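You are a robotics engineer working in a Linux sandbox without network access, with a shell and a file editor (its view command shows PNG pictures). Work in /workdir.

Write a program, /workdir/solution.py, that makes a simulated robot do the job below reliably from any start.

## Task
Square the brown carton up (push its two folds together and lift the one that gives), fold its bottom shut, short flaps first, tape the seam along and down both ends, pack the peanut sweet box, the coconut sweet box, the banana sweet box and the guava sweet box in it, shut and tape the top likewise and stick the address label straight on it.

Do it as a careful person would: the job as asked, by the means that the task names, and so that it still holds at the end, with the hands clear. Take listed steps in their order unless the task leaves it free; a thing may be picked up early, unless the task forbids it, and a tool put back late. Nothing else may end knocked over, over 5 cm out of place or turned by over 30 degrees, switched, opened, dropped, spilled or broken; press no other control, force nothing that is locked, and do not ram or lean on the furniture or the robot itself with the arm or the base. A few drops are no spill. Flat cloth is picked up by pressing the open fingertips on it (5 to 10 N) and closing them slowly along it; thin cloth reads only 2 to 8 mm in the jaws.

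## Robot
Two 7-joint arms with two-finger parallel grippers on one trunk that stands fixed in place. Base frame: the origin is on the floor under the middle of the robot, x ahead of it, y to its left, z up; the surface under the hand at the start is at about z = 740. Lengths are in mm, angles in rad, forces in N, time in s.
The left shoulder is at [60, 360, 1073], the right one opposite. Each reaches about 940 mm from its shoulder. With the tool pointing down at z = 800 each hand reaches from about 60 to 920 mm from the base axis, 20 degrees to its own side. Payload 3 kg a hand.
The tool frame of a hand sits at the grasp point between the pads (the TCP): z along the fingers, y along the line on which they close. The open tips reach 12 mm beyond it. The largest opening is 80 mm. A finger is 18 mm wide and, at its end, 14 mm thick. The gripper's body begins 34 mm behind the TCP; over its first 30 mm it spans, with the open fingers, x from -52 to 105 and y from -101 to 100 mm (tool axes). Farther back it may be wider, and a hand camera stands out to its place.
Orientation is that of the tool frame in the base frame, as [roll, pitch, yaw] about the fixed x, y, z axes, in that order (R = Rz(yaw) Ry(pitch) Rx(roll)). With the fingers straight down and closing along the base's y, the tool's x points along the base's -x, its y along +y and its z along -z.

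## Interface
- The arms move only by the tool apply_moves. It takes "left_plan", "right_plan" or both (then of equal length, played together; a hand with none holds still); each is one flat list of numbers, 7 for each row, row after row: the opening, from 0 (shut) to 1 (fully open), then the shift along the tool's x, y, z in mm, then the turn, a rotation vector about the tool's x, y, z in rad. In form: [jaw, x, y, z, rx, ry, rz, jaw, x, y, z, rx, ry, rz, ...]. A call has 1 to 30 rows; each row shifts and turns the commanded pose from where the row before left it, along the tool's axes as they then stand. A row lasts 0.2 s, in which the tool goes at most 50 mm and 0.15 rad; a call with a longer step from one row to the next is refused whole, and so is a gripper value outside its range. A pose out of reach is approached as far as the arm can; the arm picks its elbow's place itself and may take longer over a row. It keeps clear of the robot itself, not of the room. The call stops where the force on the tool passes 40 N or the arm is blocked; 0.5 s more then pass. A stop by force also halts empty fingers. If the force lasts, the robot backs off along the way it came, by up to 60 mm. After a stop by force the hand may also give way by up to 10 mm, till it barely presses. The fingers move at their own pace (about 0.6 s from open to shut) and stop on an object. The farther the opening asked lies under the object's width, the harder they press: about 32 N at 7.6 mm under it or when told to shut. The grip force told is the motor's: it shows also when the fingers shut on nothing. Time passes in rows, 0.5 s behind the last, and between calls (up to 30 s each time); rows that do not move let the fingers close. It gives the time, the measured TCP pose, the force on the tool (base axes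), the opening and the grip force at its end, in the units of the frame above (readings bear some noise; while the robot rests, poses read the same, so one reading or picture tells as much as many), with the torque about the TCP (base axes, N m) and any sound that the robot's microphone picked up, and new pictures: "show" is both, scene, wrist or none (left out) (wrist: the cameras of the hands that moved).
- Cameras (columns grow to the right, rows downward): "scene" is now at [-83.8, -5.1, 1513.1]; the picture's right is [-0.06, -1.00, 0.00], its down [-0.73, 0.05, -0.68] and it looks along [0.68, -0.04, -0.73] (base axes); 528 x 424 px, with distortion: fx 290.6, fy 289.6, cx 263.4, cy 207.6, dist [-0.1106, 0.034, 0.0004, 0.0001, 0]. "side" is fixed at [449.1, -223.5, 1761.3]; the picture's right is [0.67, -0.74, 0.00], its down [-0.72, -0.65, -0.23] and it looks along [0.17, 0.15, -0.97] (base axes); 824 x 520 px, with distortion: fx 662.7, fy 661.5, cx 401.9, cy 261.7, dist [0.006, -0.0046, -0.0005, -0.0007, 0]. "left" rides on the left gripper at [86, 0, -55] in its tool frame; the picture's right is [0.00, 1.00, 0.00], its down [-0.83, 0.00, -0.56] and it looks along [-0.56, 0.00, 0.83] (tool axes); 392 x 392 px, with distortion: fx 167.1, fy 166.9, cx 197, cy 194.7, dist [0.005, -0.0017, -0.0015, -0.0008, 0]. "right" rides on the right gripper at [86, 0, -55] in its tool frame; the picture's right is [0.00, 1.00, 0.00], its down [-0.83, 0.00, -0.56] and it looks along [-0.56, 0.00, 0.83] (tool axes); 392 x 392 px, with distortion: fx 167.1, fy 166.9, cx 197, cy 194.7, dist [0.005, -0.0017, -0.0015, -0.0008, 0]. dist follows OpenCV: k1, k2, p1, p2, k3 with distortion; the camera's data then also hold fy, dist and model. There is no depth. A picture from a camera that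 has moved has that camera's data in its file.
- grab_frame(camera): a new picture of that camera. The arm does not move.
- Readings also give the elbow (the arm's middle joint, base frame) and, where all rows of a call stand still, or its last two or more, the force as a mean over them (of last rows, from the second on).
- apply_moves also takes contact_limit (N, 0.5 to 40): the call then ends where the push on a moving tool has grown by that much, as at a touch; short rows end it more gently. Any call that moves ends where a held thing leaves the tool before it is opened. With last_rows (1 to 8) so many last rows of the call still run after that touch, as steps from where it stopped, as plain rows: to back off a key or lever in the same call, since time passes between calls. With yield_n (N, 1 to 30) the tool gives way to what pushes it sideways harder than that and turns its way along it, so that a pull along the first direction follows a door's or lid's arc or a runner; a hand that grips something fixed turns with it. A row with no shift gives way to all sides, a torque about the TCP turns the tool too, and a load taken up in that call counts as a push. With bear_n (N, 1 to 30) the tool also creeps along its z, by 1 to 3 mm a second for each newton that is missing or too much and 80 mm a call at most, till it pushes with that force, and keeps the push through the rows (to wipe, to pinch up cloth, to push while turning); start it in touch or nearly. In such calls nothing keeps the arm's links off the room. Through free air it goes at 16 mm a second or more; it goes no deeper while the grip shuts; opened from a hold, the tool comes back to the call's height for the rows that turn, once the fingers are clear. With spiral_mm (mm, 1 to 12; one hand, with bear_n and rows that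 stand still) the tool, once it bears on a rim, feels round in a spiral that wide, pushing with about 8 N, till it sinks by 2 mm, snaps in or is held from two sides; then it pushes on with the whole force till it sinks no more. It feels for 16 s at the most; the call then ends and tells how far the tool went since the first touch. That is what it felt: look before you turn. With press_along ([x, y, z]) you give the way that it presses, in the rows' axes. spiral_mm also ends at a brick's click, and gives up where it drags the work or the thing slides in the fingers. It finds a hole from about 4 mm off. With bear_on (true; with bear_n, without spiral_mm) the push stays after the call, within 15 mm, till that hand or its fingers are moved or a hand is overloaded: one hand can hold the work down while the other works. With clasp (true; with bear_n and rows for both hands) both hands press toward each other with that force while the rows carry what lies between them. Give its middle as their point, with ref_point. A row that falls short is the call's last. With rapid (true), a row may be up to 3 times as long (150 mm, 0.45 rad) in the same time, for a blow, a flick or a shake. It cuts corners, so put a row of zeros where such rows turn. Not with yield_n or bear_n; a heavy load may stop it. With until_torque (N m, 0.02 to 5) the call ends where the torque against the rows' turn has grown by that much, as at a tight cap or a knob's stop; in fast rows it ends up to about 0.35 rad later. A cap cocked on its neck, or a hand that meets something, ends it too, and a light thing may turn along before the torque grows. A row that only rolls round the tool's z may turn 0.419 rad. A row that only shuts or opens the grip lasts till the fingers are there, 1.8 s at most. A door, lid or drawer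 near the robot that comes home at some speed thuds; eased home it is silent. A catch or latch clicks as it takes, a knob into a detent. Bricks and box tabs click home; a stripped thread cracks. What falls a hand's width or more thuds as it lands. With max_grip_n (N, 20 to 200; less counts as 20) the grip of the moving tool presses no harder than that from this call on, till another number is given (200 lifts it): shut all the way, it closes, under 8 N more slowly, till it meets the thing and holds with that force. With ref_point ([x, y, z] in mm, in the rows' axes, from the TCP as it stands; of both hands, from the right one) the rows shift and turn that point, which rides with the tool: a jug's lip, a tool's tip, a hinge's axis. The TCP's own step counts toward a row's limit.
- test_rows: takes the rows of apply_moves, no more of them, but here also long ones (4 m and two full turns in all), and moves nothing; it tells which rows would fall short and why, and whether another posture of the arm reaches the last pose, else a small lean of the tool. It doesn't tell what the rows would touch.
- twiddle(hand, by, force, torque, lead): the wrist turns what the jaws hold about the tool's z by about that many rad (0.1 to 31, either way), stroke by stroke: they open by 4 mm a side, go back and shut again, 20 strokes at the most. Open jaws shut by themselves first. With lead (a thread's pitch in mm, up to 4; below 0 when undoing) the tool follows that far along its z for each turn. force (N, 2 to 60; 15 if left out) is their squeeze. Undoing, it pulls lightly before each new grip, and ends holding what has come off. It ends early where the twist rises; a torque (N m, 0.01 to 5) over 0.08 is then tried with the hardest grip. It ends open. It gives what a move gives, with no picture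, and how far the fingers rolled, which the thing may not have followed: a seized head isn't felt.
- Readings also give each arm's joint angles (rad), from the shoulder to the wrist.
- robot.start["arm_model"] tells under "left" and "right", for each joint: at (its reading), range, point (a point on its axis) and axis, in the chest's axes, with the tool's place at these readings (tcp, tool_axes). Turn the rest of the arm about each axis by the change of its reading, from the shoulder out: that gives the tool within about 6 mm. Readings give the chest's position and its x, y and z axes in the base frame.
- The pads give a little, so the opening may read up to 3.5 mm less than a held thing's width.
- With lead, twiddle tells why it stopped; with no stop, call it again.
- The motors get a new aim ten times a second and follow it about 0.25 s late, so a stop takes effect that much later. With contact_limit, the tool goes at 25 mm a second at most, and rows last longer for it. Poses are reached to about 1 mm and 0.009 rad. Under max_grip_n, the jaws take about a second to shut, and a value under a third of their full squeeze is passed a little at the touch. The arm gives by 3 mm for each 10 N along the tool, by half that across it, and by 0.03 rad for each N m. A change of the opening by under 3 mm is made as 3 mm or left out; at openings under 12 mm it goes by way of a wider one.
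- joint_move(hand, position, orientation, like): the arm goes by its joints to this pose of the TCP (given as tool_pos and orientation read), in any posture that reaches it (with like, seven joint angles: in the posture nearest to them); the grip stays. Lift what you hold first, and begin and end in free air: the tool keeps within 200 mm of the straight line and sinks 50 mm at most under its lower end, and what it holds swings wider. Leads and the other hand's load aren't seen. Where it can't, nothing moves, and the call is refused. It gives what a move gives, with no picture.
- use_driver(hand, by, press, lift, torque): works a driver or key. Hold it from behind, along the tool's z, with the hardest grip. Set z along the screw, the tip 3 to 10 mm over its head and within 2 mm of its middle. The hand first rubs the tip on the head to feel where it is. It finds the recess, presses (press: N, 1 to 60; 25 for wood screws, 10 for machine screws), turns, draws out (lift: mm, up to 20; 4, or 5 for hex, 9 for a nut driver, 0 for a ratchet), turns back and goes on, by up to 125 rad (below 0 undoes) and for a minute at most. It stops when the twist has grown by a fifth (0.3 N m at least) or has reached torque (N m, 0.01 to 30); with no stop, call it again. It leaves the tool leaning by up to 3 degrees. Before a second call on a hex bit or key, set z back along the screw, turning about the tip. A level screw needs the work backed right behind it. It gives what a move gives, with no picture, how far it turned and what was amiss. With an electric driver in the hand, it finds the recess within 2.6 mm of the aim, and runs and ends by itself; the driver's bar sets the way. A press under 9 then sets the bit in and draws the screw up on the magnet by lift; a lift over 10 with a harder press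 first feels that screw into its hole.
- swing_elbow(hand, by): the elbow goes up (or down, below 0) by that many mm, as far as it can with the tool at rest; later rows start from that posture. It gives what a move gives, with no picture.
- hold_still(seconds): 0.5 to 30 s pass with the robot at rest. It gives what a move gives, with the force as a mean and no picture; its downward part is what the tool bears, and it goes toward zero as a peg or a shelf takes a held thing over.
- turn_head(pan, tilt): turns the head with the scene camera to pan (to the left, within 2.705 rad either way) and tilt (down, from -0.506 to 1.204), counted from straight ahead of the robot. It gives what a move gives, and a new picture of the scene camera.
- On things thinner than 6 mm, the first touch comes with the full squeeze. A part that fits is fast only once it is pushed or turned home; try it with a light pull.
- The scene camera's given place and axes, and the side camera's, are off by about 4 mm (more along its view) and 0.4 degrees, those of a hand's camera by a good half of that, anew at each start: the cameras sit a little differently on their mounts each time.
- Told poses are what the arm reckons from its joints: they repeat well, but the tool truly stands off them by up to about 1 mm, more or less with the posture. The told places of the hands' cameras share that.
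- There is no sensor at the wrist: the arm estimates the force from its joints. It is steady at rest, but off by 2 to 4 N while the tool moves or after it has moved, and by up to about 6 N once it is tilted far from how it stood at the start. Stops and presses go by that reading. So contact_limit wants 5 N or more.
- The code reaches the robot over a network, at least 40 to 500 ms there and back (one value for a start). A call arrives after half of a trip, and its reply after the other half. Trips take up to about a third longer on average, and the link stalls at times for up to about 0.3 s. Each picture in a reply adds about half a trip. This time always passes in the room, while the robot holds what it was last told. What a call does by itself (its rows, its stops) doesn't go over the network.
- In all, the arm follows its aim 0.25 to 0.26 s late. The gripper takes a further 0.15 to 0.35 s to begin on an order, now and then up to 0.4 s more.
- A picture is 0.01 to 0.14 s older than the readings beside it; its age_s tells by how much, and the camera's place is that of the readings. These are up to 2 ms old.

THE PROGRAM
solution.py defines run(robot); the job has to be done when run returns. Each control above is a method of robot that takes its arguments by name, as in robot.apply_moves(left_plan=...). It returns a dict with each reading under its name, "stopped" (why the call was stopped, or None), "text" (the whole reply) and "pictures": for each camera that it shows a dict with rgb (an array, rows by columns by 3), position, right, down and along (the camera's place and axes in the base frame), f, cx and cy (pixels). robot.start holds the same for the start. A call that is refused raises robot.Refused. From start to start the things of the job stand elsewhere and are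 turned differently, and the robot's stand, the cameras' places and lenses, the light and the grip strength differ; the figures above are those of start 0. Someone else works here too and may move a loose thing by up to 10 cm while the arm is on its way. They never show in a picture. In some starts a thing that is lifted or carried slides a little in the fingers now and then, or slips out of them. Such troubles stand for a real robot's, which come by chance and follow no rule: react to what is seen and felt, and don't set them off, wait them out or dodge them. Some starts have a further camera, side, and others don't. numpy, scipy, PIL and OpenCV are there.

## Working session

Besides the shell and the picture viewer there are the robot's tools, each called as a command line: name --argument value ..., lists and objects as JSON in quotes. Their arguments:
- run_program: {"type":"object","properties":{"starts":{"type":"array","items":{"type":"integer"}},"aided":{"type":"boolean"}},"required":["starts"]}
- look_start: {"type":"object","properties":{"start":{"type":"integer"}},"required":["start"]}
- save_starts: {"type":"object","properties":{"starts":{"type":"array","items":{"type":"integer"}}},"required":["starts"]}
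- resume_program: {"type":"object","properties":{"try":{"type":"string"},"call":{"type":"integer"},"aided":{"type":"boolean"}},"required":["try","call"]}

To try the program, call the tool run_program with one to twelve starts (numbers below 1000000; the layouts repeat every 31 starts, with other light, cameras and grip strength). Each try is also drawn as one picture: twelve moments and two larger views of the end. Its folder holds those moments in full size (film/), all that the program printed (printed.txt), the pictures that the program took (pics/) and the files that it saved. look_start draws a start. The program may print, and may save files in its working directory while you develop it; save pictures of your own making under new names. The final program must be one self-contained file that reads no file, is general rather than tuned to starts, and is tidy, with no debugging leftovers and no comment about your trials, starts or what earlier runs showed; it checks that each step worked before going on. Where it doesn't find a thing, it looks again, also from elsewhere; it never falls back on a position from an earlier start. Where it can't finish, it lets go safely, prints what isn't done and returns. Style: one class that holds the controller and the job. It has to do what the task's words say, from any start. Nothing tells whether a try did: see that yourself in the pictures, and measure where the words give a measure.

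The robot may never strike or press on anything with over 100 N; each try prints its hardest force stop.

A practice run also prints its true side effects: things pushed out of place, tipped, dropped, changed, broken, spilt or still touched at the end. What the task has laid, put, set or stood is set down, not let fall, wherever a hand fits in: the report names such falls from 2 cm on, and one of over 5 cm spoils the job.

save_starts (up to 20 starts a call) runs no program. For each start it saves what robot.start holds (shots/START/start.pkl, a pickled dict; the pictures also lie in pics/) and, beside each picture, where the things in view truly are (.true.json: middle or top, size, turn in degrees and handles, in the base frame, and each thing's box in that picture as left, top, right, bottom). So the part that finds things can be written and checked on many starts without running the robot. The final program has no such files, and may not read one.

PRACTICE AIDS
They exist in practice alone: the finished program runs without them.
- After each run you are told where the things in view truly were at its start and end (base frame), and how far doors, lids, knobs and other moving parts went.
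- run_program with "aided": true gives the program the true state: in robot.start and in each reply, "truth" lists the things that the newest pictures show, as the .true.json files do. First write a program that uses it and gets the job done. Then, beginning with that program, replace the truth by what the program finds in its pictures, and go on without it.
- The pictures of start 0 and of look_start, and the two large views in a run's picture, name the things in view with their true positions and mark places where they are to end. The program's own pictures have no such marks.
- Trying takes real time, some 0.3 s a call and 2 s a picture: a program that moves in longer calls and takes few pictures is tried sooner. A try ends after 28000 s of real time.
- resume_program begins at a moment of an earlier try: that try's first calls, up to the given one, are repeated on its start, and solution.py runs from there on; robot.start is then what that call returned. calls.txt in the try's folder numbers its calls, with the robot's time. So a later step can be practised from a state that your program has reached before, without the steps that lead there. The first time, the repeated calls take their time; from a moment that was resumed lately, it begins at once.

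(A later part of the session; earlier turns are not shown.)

```bash
cd /workdir && cat src/e_flaps.py src/f_late.py src/g_pack.py src/z_tail.py dev.py aid.py
```

```text
    # ---------------------------------------------------------------- flaps and tape

    def fold_top_short_flaps(self):
        self.find_carton()
        outward = {'left': -self.along, 'right': self.along}

        def push(hand, angle, back=0):
            hinge = self.centre + (HALF_LENGTH + BOARD / 2) * outward[hand] + SHORT_HINGE * UP
            point, normal = on_flap(hinge, -outward[hand], angle, np.interp(angle, [0, 55, 85], [62, 55, 42]))
            lean = 25 if hand == 'left' else np.interp(angle, [20, 80], [8, 20])
            return touching(tool(heading(-outward[hand]), lean), point + back * normal, normal)

        self.move(right=pose((self.centre[0] + 60, self.centre[1] - 200, 1040), tool(90)))
        self.move(**{h: [(shift(push(h, 0, 22), 90 * UP), 0.0), push(h, 0, 22), push(h, 0, 6)] for h in HANDS})
        self.move(**{h: [push(h, angle) for angle in range(0, 106, 15)] for h in HANDS}, step=6)
        self.note('shorts')
        self.wait(12)
        self.move(**{h: [push(h, 80), push(h, 60), push(h, 45, 10), shift(push(h, 45, 10), 110 * UP)] for h in HANDS}, step=20)
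        self.move(left=shift(self.target['left'], 200 * Y), right=pose((self.centre[0] + 30, self.centre[1] - 200, 1040), tool(90)))

    def fold_long_flaps(self, opened):
        """The right hand keeps the short flaps down until the left long flap lies over them."""
        self.find_carton()
        across = np.cross(UP, self.along)

        def push(hand, angle, back=0):
            outward = SIDE[hand] * across
            hinge = self.centre + (HALF_WIDTH + BOARD / 2) * outward + LONG_HINGE * UP
            point, normal = on_flap(hinge, -outward, angle, np.interp(angle, [0, 25, 50, 80], [66, 64, 58, 50]))
            return touching(tool(heading(-outward), 35), point + back * normal, normal, 48)

        def come(hand, back):
            ready = shift(push(hand, opened), back * SIDE[hand] * across)
            self.move(**{hand: [(shift(ready, 90 * UP), 0.6), ready]})

        holder = pose(self.centre - 44 * across + (SHORT_HINGE - 2) * UP, tool(heading(across)))
        self.move(right=[(shift(holder, 150 * UP), 1.0), shift(holder, 70 * UP)])
        self.move(right=holder, step=8)
        self.note('holder')
        come('left', 35)
        self.move(left=[push('left', angle) for angle in np.linspace(opened, 50, 8)], step=6)
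        self.note('left 50')
        self.move(right=shift(holder, 140 * UP))
        self.note('holder out')
        come('right', 55)
        self.move(right=[push('right', angle) for angle in np.linspace(opened, 50, 8)], step=6)
        self.note('right 50')
        self.move(**{h: [push(h, angle) for angle in (60, 70, 80, 92)] for h in HANDS}, step=5)
        self.note('both')
        self.wait(8)
        self.move(**{h: [push(h, 70), push(h, 50), push(h, 35), shift(push(h, 35), 80 * UP)] for h in HANDS}, step=15)
        self.park(*HANDS)

    def hold_seam(self):
        """The left hand presses both long flaps shut near the robot's end of the seam."""
        hold = touching(tool(heading(self.along), 25), self.centre - 65 * self.along + LID * UP, UP, 80)
        self.move(left=[(shift(hold, 130 * UP), 1.0), shift(hold, 70 * UP)])
        self.move(left=shift(hold, 8 * UP), step=8)
        self.grip('left', 0.3)
        self.move(left=shift(hold, -8 * UP), step=3)

    def take_gun(self):
        self.gun = self.find_gun()
        self.in_gun = pose((-40, -17.5, 7), tool(0, -20))
        grasp = self.gun @ self.in_gun
        self.move(right=[(shift(grasp, 200 * UP), 0.6), shift(grasp, 35 * UP)])
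        self.move(right=grasp, step=10)
        print('gap', self.grip('right', 0, max_grip_n=200))
        self.move(right=[shift(grasp, 20 * UP)], step=10)
        self.move(right=self.gun_way()[1:])

    def gun_way(self):
        """From the gun's place to the right of the carton, where it points down."""
        grasp = self.gun @ self.in_gun
        beside = vec(600, min(self.centre[1] - 250, -450), 0)
        return [shift(grasp, 20 * UP), shift(grasp, 170 * UP),
                gun_frame(beside + vec(20, -100, 950), -Y, -X) @ self.in_gun,
                gun_frame(beside + vec(40, 60, self.centre[2] + 90), -UP, -X) @ self.in_gun]

    def put_gun_back(self):
        self.move(right=self.gun_way()[::-1])
        self.move(right=shift(self.gun @ self.in_gun, UP), step=5)
        self.grip('right', 0.6)
        self.nudge('right', 80 * UP)
        self.park('right')

    def run_tape(self):
        """Rolls the tape up the far end, along the seam toward the robot and down the near end."""
        across, end = np.cross(UP, self.along), HALF_LENGTH + BOARD
        on_wall, on_lid = ROLLER_RADIUS - 9, ROLLER_RADIUS - 5.5

        def at(along, up, tilt):
            roller = self.centre + along * self.along + (LID + up) * UP
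            down, travel = -sin(tilt) * self.along - cos(tilt) * UP, sin(tilt) * UP - cos(tilt) * self.along
            return gun_frame(roller, down, travel) @ self.in_gun

        corner = np.arange(0, 91, 15)
        self.move(right=[at(end + 35, 50, 10), at(end + 25, -50, 10)], step=30)
        self.move(right=at(end + on_wall, -50, 10), step=3)
        self.note('wall')
        self.move(right=[at(end + on_wall * cos(a), on_lid * sin(a), 10) for a in corner] + [at(40, on_lid, 10)], step=5)
        self.note('top')
        side = touching(tool(heading(-across), 30), self.centre + 58 * across + LID * UP, UP, 80)
        lifted = shift(self.target['left'], 40 * UP)
        self.move(left=[lifted, shift(lifted, 120 * across), (shift(side, 40 * across + 40 * UP), 1.0), shift(side, 8 * UP)])
        self.move(left=shift(side, -9 * UP), step=3)
        way = [at(-30, on_lid, -10)] + [at(-end - on_wall * sin(a), on_lid * cos(a), -35 - a / 6) for a in corner]
        self.move(right=way + [at(-end - on_wall, -50, -50)], step=5)
        self.note('near')
        self.move(right=[at(-end - 25, -50, -50)], step=5)
        self.move(right=[at(-end - 28, 10, -45), at(-end, 90, -30)], left=[shift(side, 40 * UP), shift(side, 150 * across + 100 * UP)], step=25)
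        self.note('off')

    def tape(self):
        self.find_carton()
        self.hold_seam()
        self.find_carton()
        self.take_gun()
        self.run_tape()
        self.park('left')
        self.put_gun_back()

    # ---------------------------------------------------------------- turning over, packing

    def tip_over(self, start, offset):
        """Tips the carton a quarter turn away from the robot, clasped by its long walls at offset from the middle.

        The fingertips only hold on card while they are nearly square to it.
        """
        across = np.cross(UP, self.along)
        outline = vec(*[(x, 0, z) for x in (-108.5, 108.5) for z in (-LID, LONG_HINGE + FLAP)])

        def palm(hand, angle, away, clear):
            inward = -SIDE[hand] * across
            lean = -10 if start == 180 else 10
            upright = aim(cos(lean) * inward - sin(lean) * UP, UP)
            orientation = spin(across, start + angle) @ upright
            middle = vec(*self.centre[:2], TABLE + clear - (outline @ spin(Y, start + angle).T)[:, 2].min())
            point = middle + spin(across, angle) @ offset - inward * (HALF_WIDTH + BOARD + away)
            return pose(point - orientation @ vec(9 * np.sign(lean), 0, 12), orientation)

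        def both(*stages, **options):
            self.move(**{hand: [palm(hand, *stage) for stage in stages] for hand in HANDS}, **options)

        self.move(**{hand: (palm(hand, 0, 40, 60), 0.65) for hand in HANDS})
        both((0, 25, 0), (0, 10, 0))
        both((0, -5, 0), step=3)
        self.note('clasped')
        both(*[(angle, -5, 10) for angle in range(0, 91, 10)], step=15, turn=5)
        self.note('tipped')
        both((90, -5, 0), (90, 4, 0), step=3)
        both((90, 30, 0), (90, 40, 60))

    def turn_over(self):
        self.find_carton()
        self.tip_over(180, 33 * UP - 55 * self.along)
        self.find_carton()
        self.tip_over(270, 50 * UP - 36 * self.along)
        self.park(*HANDS)
        self.find_carton()

    def spread_flaps(self):
        """Bends both long flaps outward so that the hand can dip into the carton."""
        across = np.cross(UP, self.along)

        def push(hand, angle):
            outward = SIDE[hand] * across
            point, normal = on_flap(self.centre + HALF_WIDTH * outward + LONG_HINGE * UP, outward, angle, 56)
            orientation = aim(-cos(25) * UP - sin(25) * outward, outward)
            return pose(point - orientation @ vec(9, 0, 12), orientation)

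        self.move(**{h: [(shift(push(h, -20), 70 * UP), 0.6), push(h, -20)] for h in HANDS})
        self.move(**{h: [push(h, angle) for angle in range(-10, 81, 10)] for h in HANDS}, step=6)
        self.note('spread')
        self.wait(3)
        self.move(**{h: [push(h, 60), push(h, 40), shift(push(h, 30), 120 * UP)] for h in HANDS}, step=20)
        self.find_carton()

    def put_sweet(self, name, end, base):
        """Lowers the held box into the far (end 1) or near (end -1) half of the carton, onto the height base."""
        width, height = SWEETS[name][1:]
        yaw = heading(self.along) - (0 if end > 0 else 180)
        on_floor = base < TABLE + 10
        orientation = tool(yaw, 6 if on_floor else 0)

        def at(out, z):
            return pose(vec(*(self.centre + end * out * self.along)[:2], z), orientation)

        out, low = (55, TABLE + 62) if on_floor else (45, base + height - 4)
        beside = pose(vec(self.centre[0], self.centre[1] + 200, 1000), tool(yaw / 3 - 30))
        self.move(left=[beside, at(40, 1000), at(40, 900)])
        self.move(left=[at(40, 862), at(out, 838)], step=15)
        self.move(left=at(out, low), step=5)
        self.note('down'); print(self.measured('left')[:3, 3]); self.sweets()
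        self.grip('left', (width + 12) / 80)
        self.move(left=[at(out, 838), at(40, 862)], step=15)
        self.move(left=[at(40, 990), beside])
        self.sweets()

    def take_sweet(self, name, on_floor):
        length, width, height = SWEETS[name]
        box = self.find_sweet(name)
        yaw = -70 + wrap(heading(box[:3, 0]) + 70, 180)
        offset, tilt = (length / 2 - 10, 28) if on_floor else (-7, 0)
        grasp = pose(box[:3, 3] + spin(UP, yaw) @ vec(offset, 0, height / 2 + 1), tool(yaw, -tilt))
        self.move(left=[(shift(grasp, 200 * UP), 0.95), shift(grasp, 30 * UP)])
        self.move(left=grasp, step=10)
        print('gap', self.grip('left', 0, max_grip_n=20))
        self.move(left=shift(grasp, (1000 - grasp[2, 3]) * UP))

    def pack(self):
        levels = {1: TABLE + 2 * BOARD, -1: TABLE + 2 * BOARD}
        for name, end in zip(SWEETS, (1, -1, 1, -1)):
            self.find_carton()
            self.take_sweet(name, levels[end] < TABLE + 10)
            self.put_sweet(name, end, levels[end])
            levels[end] += SWEETS[name][2]
        self.park('left')



def run(robot):
    CartonPacker(robot).run()

import pickle, os, base64
np.set_printoptions(suppress=True, precision=2, linewidth=220)
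CK = None
class Count:
    def __init__(s, r, n): s._r, s.n, s.start, s.Refused = r, n, r.start, r.Refused
    def __getattr__(s, k):
        f = getattr(s._r, k)
        def g(**kw):
            s.n += 1
            return f(**kw)
        return g
class Dev(CartonPacker):
    truth = {}
    def take(s, o):
        t = o.get('truth')
        if t:
            s.truth = dict(s.truth)
            for k in (t['things'] if isinstance(t, dict) else t): s.truth[k['name']] = k
        return super().take(o)
    def true_carton(s, cams=('side', 'scene')):
        s.truth = {}
        for c in cams:
            s.picture(c)
            if sum(n.startswith('brown carton') for n in s.truth) >= 7: break
        t = {n[13:]: v for n, v in s.truth.items() if n.startswith('brown carton')}
        w = [v['now'] if 'back' not in n else 180 - v['now'] for n, v in t.items() if n.endswith('wall')]
        th = np.mean(w) if w else 90; e = vec(cos(th), 0, sin(th)); n = vec(-sin(th), 0, cos(th))
        mid = {'front': vec(0, 0, -1.75), 'back': 150 * e + vec(0, 0, 1.75), 'left': vec(-105, 0, 0) + 75 * e + 1.75 * n, 'right': vec(105, 0, 0) + 75 * e - 1.75 * n}
        A = []; B = []
        for k, v in t.items():
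            p = k.split()
            if k == '': A.append(mid['front']); B.append(v['centre'])
            elif p[-1] == 'wall': A.append(mid[p[0]]); B.append(v['centre'])
            elif p[-1] == 'flap': A.append(mid[p[0]] + vec(0, (51 if p[0] in ('front', 'back') else 47) * (1 if p[1] == 'top' else -1), 0)); B.append(v['pivot'])
        if len(A) < 3: return None, th, ''
        A = np.array(A) - 75 * e; B = np.array(B, float)
        R = Rotation.align_vectors(B - B.mean(0), A - A.mean(0))[0].as_matrix(); c = B.mean(0) - R @ A.mean(0)
        sh = lambda n: ''.join(w[0] if w not in ('back', 'bottom') else {'back': 'k', 'bottom': 'B'}[w] for w in n.split()[:2])
        return pose(c, np.c_[R[:, 0], -R[:, 2], R[:, 1]]), th, ' '.join(f"{sh(n)}={v['now']:.0f}" for n, v in sorted(t.items()) if n.endswith('flap'))
    def note(s, tag=''):
        if not s.truth and 'truth' not in s.robot.start: return None, 0
        K, th, fl = s.true_carton()
        where = f"c={np.round(K[:3, 3])} x={K[:3, 0]} z={K[:3, 2]}" if K is not None else '?'
        print(f" #{s.robot.n} t={s.reading['t']:.0f} {tag}: {where} th={th:.1f} {fl} Fl{s.force('left')} Fr{s.force('right')} {' '.join(s.heard[s.told:])}")
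        s.told = len(s.heard)
        return K, th
    told = 0
    def checkpoint(s, name):
        d = {k: v for k, v in s.__dict__.items() if k not in ('robot', 'reading', 'ck', 'truth')}
        s.ck[name] = (s.robot.n, d)
        s.ck[name] = pickle.loads(pickle.dumps(s.ck[name]))
        pickle.dump(s.ck, open('ck.pkl', 'wb'))
    def play(s, steps):
        s.ck = {}
        for st in steps:
            name = st if isinstance(st, str) else st[0]
            s.checkpoint(name)
            print('STEP', name, 'call', s.robot.n, 't', round(s.reading['t']))
            try:
                getattr(s, st)() if isinstance(st, str) else st[1](s)
            except Trouble as e:
                print('TROUBLE', e); s.note('trouble'); s.checkpoint('trouble')
                for h in HANDS: print(h, s.measured(h)[:3, 3], s.reading[h + '_joint angles'])
                return
        s.checkpoint('end')
def boot(robot):
    n, d = pickle.loads(base64.b64decode(CK)) if CK else (0, {})
    s = Dev(Count(robot, n)); s.__dict__.update(d); return s

def _find_carton(s, *a, **k):
    K, th = s.note('find')
    s.centre = K[:3, 3]
    a = K[:3, 0] if abs(K[2, 0]) < .7 else K[:3, 2]
    a = unit(vec(a[0], a[1], 0)); s.along = a * np.sign(a @ getattr(s, 'along', X)); s.theta = th
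Dev.find_carton = _find_carton
def _find_sweet(s, name, *a, **k):
    s.truth = {}; s.picture('side'); s.picture('scene'); t = s.truth[name + ' sweet box']
    return pose(vec(*t['centre'][:2], TABLE + SWEETS[name][2] / 2), spin(UP, t['yaw']))
Dev.find_sweet = _find_sweet
def sweets(s):
    s.truth = {}; s.picture('side'); s.picture('left')
    print('   ', [(n[:3], np.round(np.array(t['centre']) - s.centre * [1, 1, 0]).tolist(), t['yaw'], t.get('tilt')) for n, t in s.truth.items() if 'sweet' in n and np.linalg.norm(np.array(t['centre']) - s.centre) < 150])
Dev.sweets = sweets
def _find_gun(s, *a, **k):
    s.truth = {}; s.picture('side'); s.picture('scene'); t = s.truth['red tape gun']
    return pose(t['centre'], spin(UP, t['yaw']))
Dev.find_gun = _find_gun
```

```bash
cd /workdir && cat lib.py kin.py && ls exp && ls runs | tail -70 | tr '\n' ' '
```

```text
import numpy as np, cv2, pickle, sys, os, warnings
warnings.simplefilter('ignore')
from scipy.spatial.transform import Rotation as Rot

def V(*a): return np.array(a, float)
def unit(v): v=np.asarray(v,float); return v/np.linalg.norm(v)
def Rv(v): return Rot.from_rotvec(v).as_matrix()
def Rz(a): return Rv([0,0,a])
def pose(p,R):
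    T=np.eye(4); T[:3,:3]=R; T[:3,3]=p; return T
def aim(z,x):
    z=unit(z); x=np.asarray(x,float); x=unit(x-z*(x@z)); return np.c_[x,np.cross(z,x),z]
DOWN=aim([0,0,-1],[-1,0,0])
D=np.radians
H=('left','right')

CK=None
class Base:
    def __init__(s,robot):
        s.r=robot; s.last=robot.start; s.cmd={}; s.jaw={}; s.truth={}; s.n=0; s.ck={}; s.mem={}
        s.take(robot.start)
        s.arm={h:Arm(robot.start['arm_model'][h],robot.start) for h in H}
        for h in H:
            s.cmd[h]=s.meas(h); s.jaw[h]=1.0 if s.last[h+'_finger_gap']>78 else (0.0 if s.last[h+'_grip_force']>3 else s.last[h+'_finger_gap']/80)
        if CK:
            import base64; s.cmd,s.jaw,s.mem=pickle.loads(base64.b64decode(CK))
    def take(s,o):
        s.last={**s.last,**o}
        if s.cmd and '/runs/' in os.getcwd():
            s.ck[s.last['t']]=({h:s.meas(h) for h in H} if o.get('stopped') else dict(s.cmd),dict(s.jaw),{**s.mem,'q':{h:s.last[h+'_joint angles'] for h in H}})
            pickle.dump(s.ck,open('ck.pkl','wb'))
        t=o.get('truth')
        if t:
            for k in (t['things'] if isinstance(t,dict) else t): s.truth[k['name']]=k
        return o
    def meas(s,h): return pose(s.last[h+'_tool_pos'],Rot.from_euler('xyz',s.last[h+'_orientation']).as_matrix())
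    def F(s,h): return np.array(s.last[h+'_contact_force'])
    def rows(s,h,way,step,turn):
        pass
    def go(s,left=None,right=None,step=45,turn=0.14,show=None,quiet=False,**kw):
        """way = list of T | (T,jaw) ; both lists same length"""
        ways={h:w for h,w in (('left',left),('right',right)) if w is not None}
        for h in ways:
            if not isinstance(ways[h],list): ways[h]=[ways[h]]
        n=max(len(w) for w in ways.values())
        cur={h:s.cmd[h] for h in ways}; jaw=dict(s.jaw); seq={h:[] for h in ways}
        for i in range(n):
            tg={}
            for h,w in ways.items():
                e=w[min(i,len(w)-1)]
                if isinstance(e,tuple): e,jaw[h]=e
                tg[h]=cur[h] if e is None else e
            m=1
            for h in ways:
                m=max(m,np.linalg.norm(tg[h][:3,3]-cur[h][:3,3])/step,Rot.from_matrix(cur[h][:3,:3].T@tg[h][:3,:3]).magnitude()/turn)
            m=int(np.ceil(m-1e-6))
            for h in ways:
                rv=Rot.from_matrix(cur[h][:3,:3].T@tg[h][:3,:3]).as_rotvec()
                for k in range(1,m+1):
                    seq[h].append((pose(cur[h][:3,3]+(tg[h][:3,3]-cur[h][:3,3])*k/m,cur[h][:3,:3]@Rv(rv*k/m)),jaw[h]))
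                cur[h]=tg[h]
        N=len(next(iter(seq.values())))
        for h in ways:
            qs,w=s.arm[h].follow([T for T,_ in seq[h]],s.last[h+'_joint angles'])
            low=min(s.arm[h].lowest(q) for q in qs)
            if low<750: print('   ARM LOW',h,low); raise SystemExit
            if w>0.01: print('   MY IK FAILS',h,round(w,3),qs[-1])
        for a in range(0,N,30):
            plans={}
            for h in ways:
                flat=[];c=s.cmd[h]
                for T,j in seq[h][a:a+30]:
                    d=np.linalg.inv(c)@T
                    flat+=[float(j),*map(float,d[:3,3]),*map(float,Rot.from_matrix(d[:3,:3]).as_rotvec())]; c=T
                plans[h+'_plan']=flat; s.cmd[h]=c; s.jaw[h]=j
            tx=s.r.test_rows(**plans).get('text','')
            if 'fall short' in tx: print('   UNREACHABLE',tx); raise SystemExit
            if show and a+30>=N: plans['show']=show
            o=s.take(s.r.apply_moves(**plans,**kw)); s.n+=1
            for k in o:
                if 'reach' in k or 'sound' in k or 'heard' in k: print('   NOTE',k,o[k])
            if o['stopped']:
                print('   STOPPED',o['stopped'])
                for h in ways: s.cmd[h]=s.meas(h)
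                break
        if not quiet: s.tell(ways)
        return o
    def tell(s,hs=H,tag=''):
        for h in hs:
            m=s.meas(h); e=m[:3,3]-s.cmd[h][:3,3]
            print(f"  {tag}#{s.n} t={s.last['t']:.0f} {h[0]} p={np.round(m[:3,3],1)} err={np.round(e,1)} rot={np.degrees(Rot.from_matrix(m[:3,:3].T@s.cmd[h][:3,:3]).magnitude()):.1f} F={s.F(h)} gap={s.last[h+'_finger_gap']} g={s.last[h+'_grip_force']} q={np.round(s.last[h+'_joint angles'],2)}")
    def grab(s,cam):
        o=s.take(s.r.grab_frame(camera=cam)); s.n+=1; return o['pictures'][cam]
    def grip(s,**j):
        n=j.pop('n',4); kw={k:j.pop(k) for k in list(j) if k not in H}
        return s.go(**{h:[(None,v)]*n for h,v in j.items()},**kw)
    def lookpose(s,target,along,dist,up):
        """tool pose whose camera looks along `along` at target from dist; up = rough tool x direction"""
        C=aim(along,up)
        ct=aim([-0.563,0,0.826],[1,0,0])
        R=C@ct.T
        return pose(np.asarray(target,float)-unit(along)*dist-R@V(86,0,-55),R)
    def carton(s,tag=''):
        for n,t in s.truth.items():
            if n.startswith('brown carton'):
                print('   ',tag,n[13:],{k:v for k,v in t.items() if k in('centre','top','yaw','tilt','now','pivot','axis')})
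np.set_printoptions(suppress=True,precision=3,linewidth=200)

class Arm:
    def __init__(s,m,o):
        s.q0=np.array(m['at']); s.lo,s.hi=np.array(m['range']).T
        C=np.array(o['chest axes']).T; c=np.array(o['chest position'])
        s.P=np.array(m['point'])@C.T+c; s.A=np.array([unit(a) for a in m['axis']])@C.T
        U,_,W=np.linalg.svd(C@np.array(m['tool_axes']).T)
        s.T=pose(C@m['tcp']+c,U@W)
        s.K=[np.array([[0,-a[2],a[1]],[a[2],0,-a[0]],[-a[1],a[0],0]]) for a in s.A]; s.K2=[k@k for k in s.K]
    def fk(s,q):
        R=np.eye(3);t=np.zeros(3);P=np.zeros((7,3));A=np.zeros((7,3))
        for i in range(7):
            P[i]=R@s.P[i]+t;A[i]=R@s.A[i];d=q[i]-s.q0[i]
            R=R@(np.eye(3)+np.sin(d)*s.K[i]+(1-np.cos(d))*s.K2[i]); t=P[i]-R@s.P[i]
        return pose(t,R)@s.T,P,A
    def ik(s,T,q,it=40):
        q=np.array(q,float); mid=(s.lo+s.hi)/2; half=(s.hi-s.lo)/2
        for k in range(it):
            F,P,A=s.fk(q)
            e=np.r_[(T[:3,3]-F[:3,3])/300,cv2.Rodrigues(T[:3,:3]@F[:3,:3].T)[0].ravel()]
            n=np.linalg.norm(e)
            if n<5e-4 and k>1: break
            J=np.r_[np.cross(A,F[:3,3]-P).T/300,A.T]
            Ji=J.T@np.linalg.inv(J@J.T+1e-3*np.eye(6))
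            u=(q-mid)/half; g=-0.1*u**9
            q=np.clip(q+Ji@(e*min(1,0.3/max(n,1e-9)))+(np.eye(7)-Ji@J)@g*(k<8),s.lo+.02,s.hi-.02)
        return q,n
    def balls(s,q):
        F,P,A=s.fk(q); z=F[:3,2]; w=P[5]; t=F[:3,3]
        return np.array([[*P[3],75],[*(P[3]+w)/2,70],[*w,60],[*(w+60*A[5]),50],[*(w-60*A[5]),50],[*(t-207*z),52],[*(t-250*z),50],[*(t-150*z),47]])
    def lowest(s,q):
        b=s.balls(q); return (b[:,2]-b[:,3]).min()
    def follow(s,Ts,q):
        worst=0;qs=[]
        for T in Ts:
            q,n=s.ik(T,q); worst=max(worst,n); qs.append(q)
        return np.array(qs),worst
def lerp(A,B,u):
    return pose(A[:3,3]+(B[:3,3]-A[:3,3])*u,A[:3,:3]@Rv(u*Rot.from_matrix(A[:3,:3].T@B[:3,:3]).as_rotvec()))
def dense(Ts,step=40,turn=.15):
    out=[]
    for A,B in zip(Ts,Ts[1:]):
        m=int(np.ceil(max(1,np.linalg.norm(B[:3,3]-A[:3,3])/step,Rot.from_matrix(A[:3,:3].T@B[:3,:3]).magnitude()/turn)))
        out+=[lerp(A,B,k/m) for k in range(1,m+1)]
    return out
def shift(T,*d): T=T.copy(); T[:3,3]+=np.asarray(d[0] if len(d)==1 else d,float); return T
def about(T,p,rv):
    R=Rv(rv); return pose(p+R@(T[:3,3]-p),R@T[:3,:3])
def camR(c): return np.array([c['right'],c['down'],c['along']],float)
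def proj(c,P):
    P=np.asarray(P,float); X=(P-c['position'])@camR(c).T; z=np.maximum(X[...,2],1e-3); x=X[...,0]/z;y=X[...,1]/z
    k1,k2,p1,p2,k3=c['dist']; r=np.minimum(x*x+y*y,4); g=1+k1*r+k2*r*r+k3*r**3
    return np.stack([c['f']*(x*g+2*p1*x*y+p2*(r+2*x*x))+c['cx'],c['fy']*(y*g+p1*(r+2*y*y)+2*p2*x*y)+c['cy']],-1)
def ray(c,uv):
    K=np.array([[c['f'],0,c['cx']],[0,c['fy'],c['cy']],[0,0,1.]])
    uv=np.asarray(uv,float); n=cv2.undistortPoints(uv.reshape(-1,1,2),K,np.array(c['dist'],float))[:,0]
    return (np.c_[n,np.ones(len(n))]@camR(c)).reshape(uv.shape[:-1]+(3,))
def onz(c,uv,z):
    d=ray(c,uv); return c['position']+d*((z-c['position'][2])/d[...,2])[...,None]
def ortho(c,o,ex,ey,n,m,res=1.):
    u,v=np.meshgrid((np.arange(n)-n/2)*res,(np.arange(m)-m/2)*res)
    p=proj(c,np.asarray(o,float)+u[...,None]*np.asarray(ex,float)+v[...,None]*np.asarray(ey,float)).astype(np.float32)
    return cv2.remap(c['rgb'],p[...,0],p[...,1],cv2.INTER_CUBIC)
def loadpic(f):
    import json
    c=json.load(open(f[:-4]+'.json')); c['rgb']=cv2.imread(f)[...,::-1].copy(); c['position']=np.array(c['position']); return c
def tdir(yaw,pitch,roll=0):
    """tool pointing down, pitched by `pitch` deg toward heading `yaw` deg; camera behind/below; then rolled about tool z"""
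    return Rz(D(yaw))@Rv([0,-D(pitch),0])@DOWN@Rz(D(roll))

HANDPTS=np.array([[x,y,z] for x in(-20,20) for y in(-102,-50,0,50,102) for z in(-35,-105)]+[[x,y,z] for x in(-53,76,105) for y in(-16,16) for z in(-47,-84)]+[[x,y,12] for x in(-9,9) for y in(-54,54)]+[[47*np.cos(a),47*np.sin(a),z] for a in np.arange(0,6.2,.8) for z in(-115,-180,-250)],float)
def handpts(T): return HANDPTS@T[:3,:3].T+T[:3,3]

def state(s,tag='',cam='side'):
    s.truth={}; s.grab(cam); t=s.truth; c=t.get('brown carton',{})
    sh=lambda n:''.join(w[0] if w not in('back','bottom') else {'back':'k','bottom':'B'}[w] for w in n.split()[2:])
    i=t.get('brown carton inside',{})
    print(' ==',tag,c.get('centre'),c.get('yaw'),c.get('tilt'),'in',i.get('top'),' '.join(f"{sh(n)}={v['now']:.1f}" for n,v in sorted(t.items()) if 'now' in v))
def brief(s,cam='side'):
    s.truth={}; s.grab(cam); t=s.truth; c=t.get('brown carton',{})
    w=[v['now'] if 'back' not in n else 180-v['now'] for n,v in t.items() if n.endswith('wall')]
    return f"th={np.mean(w):.1f} tilt={c.get('tilt')} Fl={s.F('left')} Fr={s.F('right')}",np.mean(w)

def gunpose(p,down,travel):
    """gun frame with the roller centre at p"""
    x=unit(down); y=-np.asarray(travel,float); y=unit(y-x*(y@x)); R=np.c_[x,y,np.cross(x,y)]
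    return pose(np.asarray(p,float)-R@V(141.4,-49.6,0),R)
def guntruth(s,cam='side'):
    s.truth={}; s.grab(cam); t=s.truth.get('red tape gun',{}); return {k:t.get(k) for k in('centre','yaw','tilt','handles')},[n for n in s.truth if 'tape' in n]

def fit_truth(s,cams=('side',),tag=''):
    """box frame K: centre of tube, x = left->right wall, z = bottom->top ; theta"""
    if hasattr(type(s.r),'put') and 'K' in s.mem: return s.mem['K'],s.mem['th']
    s.truth={}
    for c in cams: s.grab(c)
    t={n[13:]:v for n,v in s.truth.items() if n.startswith('brown carton')}
    w=[v['now'] if 'back' not in n else 180-v['now'] for n,v in t.items() if n.endswith('wall')]
    th=D(np.mean(w)) if w else D(90); e=V(np.cos(th),0,np.sin(th)); n=V(-np.sin(th),0,np.cos(th))
    mid={'front':V(0,0,-1.75),'back':150*e+V(0,0,1.75),'left':V(-105,0,0)+75*e+1.75*n,'right':V(105,0,0)+75*e-1.75*n}
    A=[];B=[]
    for k,v in t.items():
        p=k.split()
        if k=='': A.append(mid['front']);B.append(v['centre'])
        elif p[-1]=='wall': A.append(mid[p[0]]);B.append(v['centre'])
        elif p[-1]=='flap': A.append(mid[p[0]]+V(0,(51 if p[0] in('front','back') else 47)*(1 if p[1]=='top' else -1),0));B.append(v['pivot'])
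    A=np.array(A)-75*e;B=np.array(B,float)
    R=Rot.align_vectors(B-B.mean(0),A-A.mean(0))[0].as_matrix(); c=B.mean(0)-R@A.mean(0)
    K=pose(c,np.c_[R[:,0],-R[:,2],R[:,1]])
    sh=lambda n:''.join(w[0] if w not in('back','bottom') else {'back':'k','bottom':'B'}[w] for w in n.split()[:2])
    print(f" == {tag} c={np.round(c)} x={np.round(K[:3,0],2)} z={np.round(K[:3,2],2)} th={np.degrees(th):.1f}",' '.join(f"{sh(n)}={v['now']:.0f}" for n,v in sorted(t.items()) if n.endswith('flap')),'Fl',s.F('left'),'Fr',s.F('right'))
    s.mem['K']=K; s.mem['th']=np.degrees(th); s.take({})
    return K,np.degrees(th)

def palm(p,n,u,a,cam=-1):
    """fingertips' edge at p on a wall with inward normal n, the tool leaning by a along u; cam=-1: camera away from wall"""
    n=unit(n); u=unit(u); a=D(a); R=aim(np.cos(a)*n+np.sin(a)*u,cam*(np.sin(a)*n-np.cos(a)*u))
    return pose(p-R@V(9*cam,0,12),R)

def rowsof(c,Ts,j=.5):
    flat=[]
    for T in Ts:
        d=np.linalg.inv(c)@T; flat+=[float(j),*map(float,d[:3,3]),*map(float,Rot.from_matrix(d[:3,:3]).as_rotvec())]; c=T
    return flat

def touch(R,P,n,gap=0):
    """tool pose of orientation R whose fingertips just meet the plane through P with outward normal n (tips centred on P)"""
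    pts=np.array([[x,y,12] for x in(-9,9) for y in(-13-gap/2,13+gap/2)])@R.T; d=pts@n
    return pose(P-pts[d<d.min()+1.5].mean(0),R)
def flap(hinge,inw,phi,r):
    """point on the outer face of a flap folded in by phi, r from the hinge; and the face's normal"""
    a=D(phi); up=V(0,0,1); n=np.sin(a)*up-np.cos(a)*inw
    return hinge+r*(np.cos(a)*up+np.sin(a)*inw)+1.75*n,n
exec(open('/workdir/lib.py').read())
O=pickle.load(open('/workdir/shots/22/start.pkl','rb')); ARM={h:Arm(O['arm_model'][h],O) for h in H}
def bfk(a,Q):
    N=len(Q); R=np.tile(np.eye(3),(N,1,1)); t=np.zeros((N,3)); P=np.zeros((N,7,3)); A=np.zeros((N,7,3))
    for i in range(7):
        P[:,i]=R@a.P[i]+t; A[:,i]=R@a.A[i]; d=(Q[:,i]-a.q0[i])[:,None,None]
        R=R@(np.eye(3)+np.sin(d)*a.K[i]+(1-np.cos(d))*a.K2[i]); t=P[:,i]-R@a.P[i]
    return R@a.T[:3,:3],R@a.T[:3,3]+t,P,A
def bik(a,T,Q,it=30,gain=.1):
    mid=(a.lo+a.hi)/2; half=(a.hi-a.lo)/2
    for k in range(it):
        R,t,P,A=bfk(a,Q)
        e=np.c_[(T[:3,3]-t)/300,Rot.from_matrix(T[:3,:3]@R.transpose(0,2,1)).as_rotvec()]; n=np.linalg.norm(e,axis=1)
        if k==it-1: break
        J=np.concatenate([np.cross(A,t[:,None]-P)/300,A],2).transpose(0,2,1)
        Ji=J.transpose(0,2,1)@np.linalg.inv(J@J.transpose(0,2,1)+1e-3*np.eye(6))
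        g=-gain*((Q-mid)/half)**7*(k<it-3)
        Q=np.clip(Q+(Ji@(e*np.minimum(1,.4/np.maximum(n,1e-9))[:,None])[...,None])[...,0]+((np.eye(7)-Ji@J)@g[...,None])[...,0],a.lo,a.hi)
    return Q,n,P
def families(h,way,i0,N=300,top=4):
    a=ARM[h]; rng=np.random.default_rng(0)
    Q,n,P=bik(a,way[i0],rng.uniform(a.lo,a.hi,(N,7)),50,.01); Q=Q[n<1e-3]
    if not len(Q): return []
    res={i0:Q}; sc=np.full(len(Q),9.); low=np.full(len(Q),9999.)
    for rg in(range(i0+1,len(way)),range(i0-1,-1,-1)):
        q=Q; prev=way[i0]
        for i in rg:
            for T in dense([prev,way[i]],40,.15):
                q,n,P=bik(a,T,q,6,.25)
                m=np.minimum(q-a.lo,a.hi-q).min(1)-n*20; low=np.minimum(low,np.minimum(P[:,3,2]-80,P[:,5,2]-80))
                body=np.min([np.hypot(*(P[:,3]*u+P[:,5]*(1-u))[:,:2].T) for u in(0,.5,1)],0)
                sc=np.minimum(sc,np.minimum(m,np.minimum((low-770)/100,(body-230)/100)))
            res[i]=q; prev=way[i]
    out=[]
    for k in np.argsort(-sc):
        if all(np.abs(res[i0][k]-o[2][i0])[[4,6]].max()>1.2 for o in out): out.append((sc[k],low[k],{i:res[i][k] for i in res}))
        if len(out)==top: break
    return out
e1.py
e10.py
e11.py
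e12.py
e13.py
e14.py
e15.py
e16.py
e17.py
e18.py
e19.py
e2.py
e20.py
e21.py
e22.py
e23.py
e24.py
e25.py
e26.py
e27.py
e28.py
e29.py
e3.py
e30.py
e31.py
e32.py
e33.py
e34.py
e35.py
e36.py
e37.py
e38.py
e39.py
e4.py
e40.py
e41.py
e42.py
e43.py
e44.py
e45.py
e46.py
e47.py
e5.py
e6.py
e7.py
e8.py
e9.py
f1.py
f2.py
f3.py
003_start2 004_start2 005_start22 006_start22 007_start22 008_start22 009_start22 010_start22 011_start0 012_start22 013_start22 014_start22 015_start22 016_start22 017_start22 018_start22 019_start22 020_start22 021_start22 022_start22 023_start22 024_start22 025_start22 026_start22 027_start22 028_start22 029_start22 030_start22 031_start22 032_start22 033_start22 034_start22 035_start22 036_start22 037_start22 038_start22 039_start22 040_start22 041_start22 042_start22 043_start22 044_start22 045_start22 046_start22 047_start22 048_start22 049_start22 050_start22 051_start22 052_start22 053_start22 054_start22 055_start22 056_start22 057_start22 058_start22 059_start22 060_start22 061_start22 062_start22 063_start22 064_start22 065_start22 066_start22 
```

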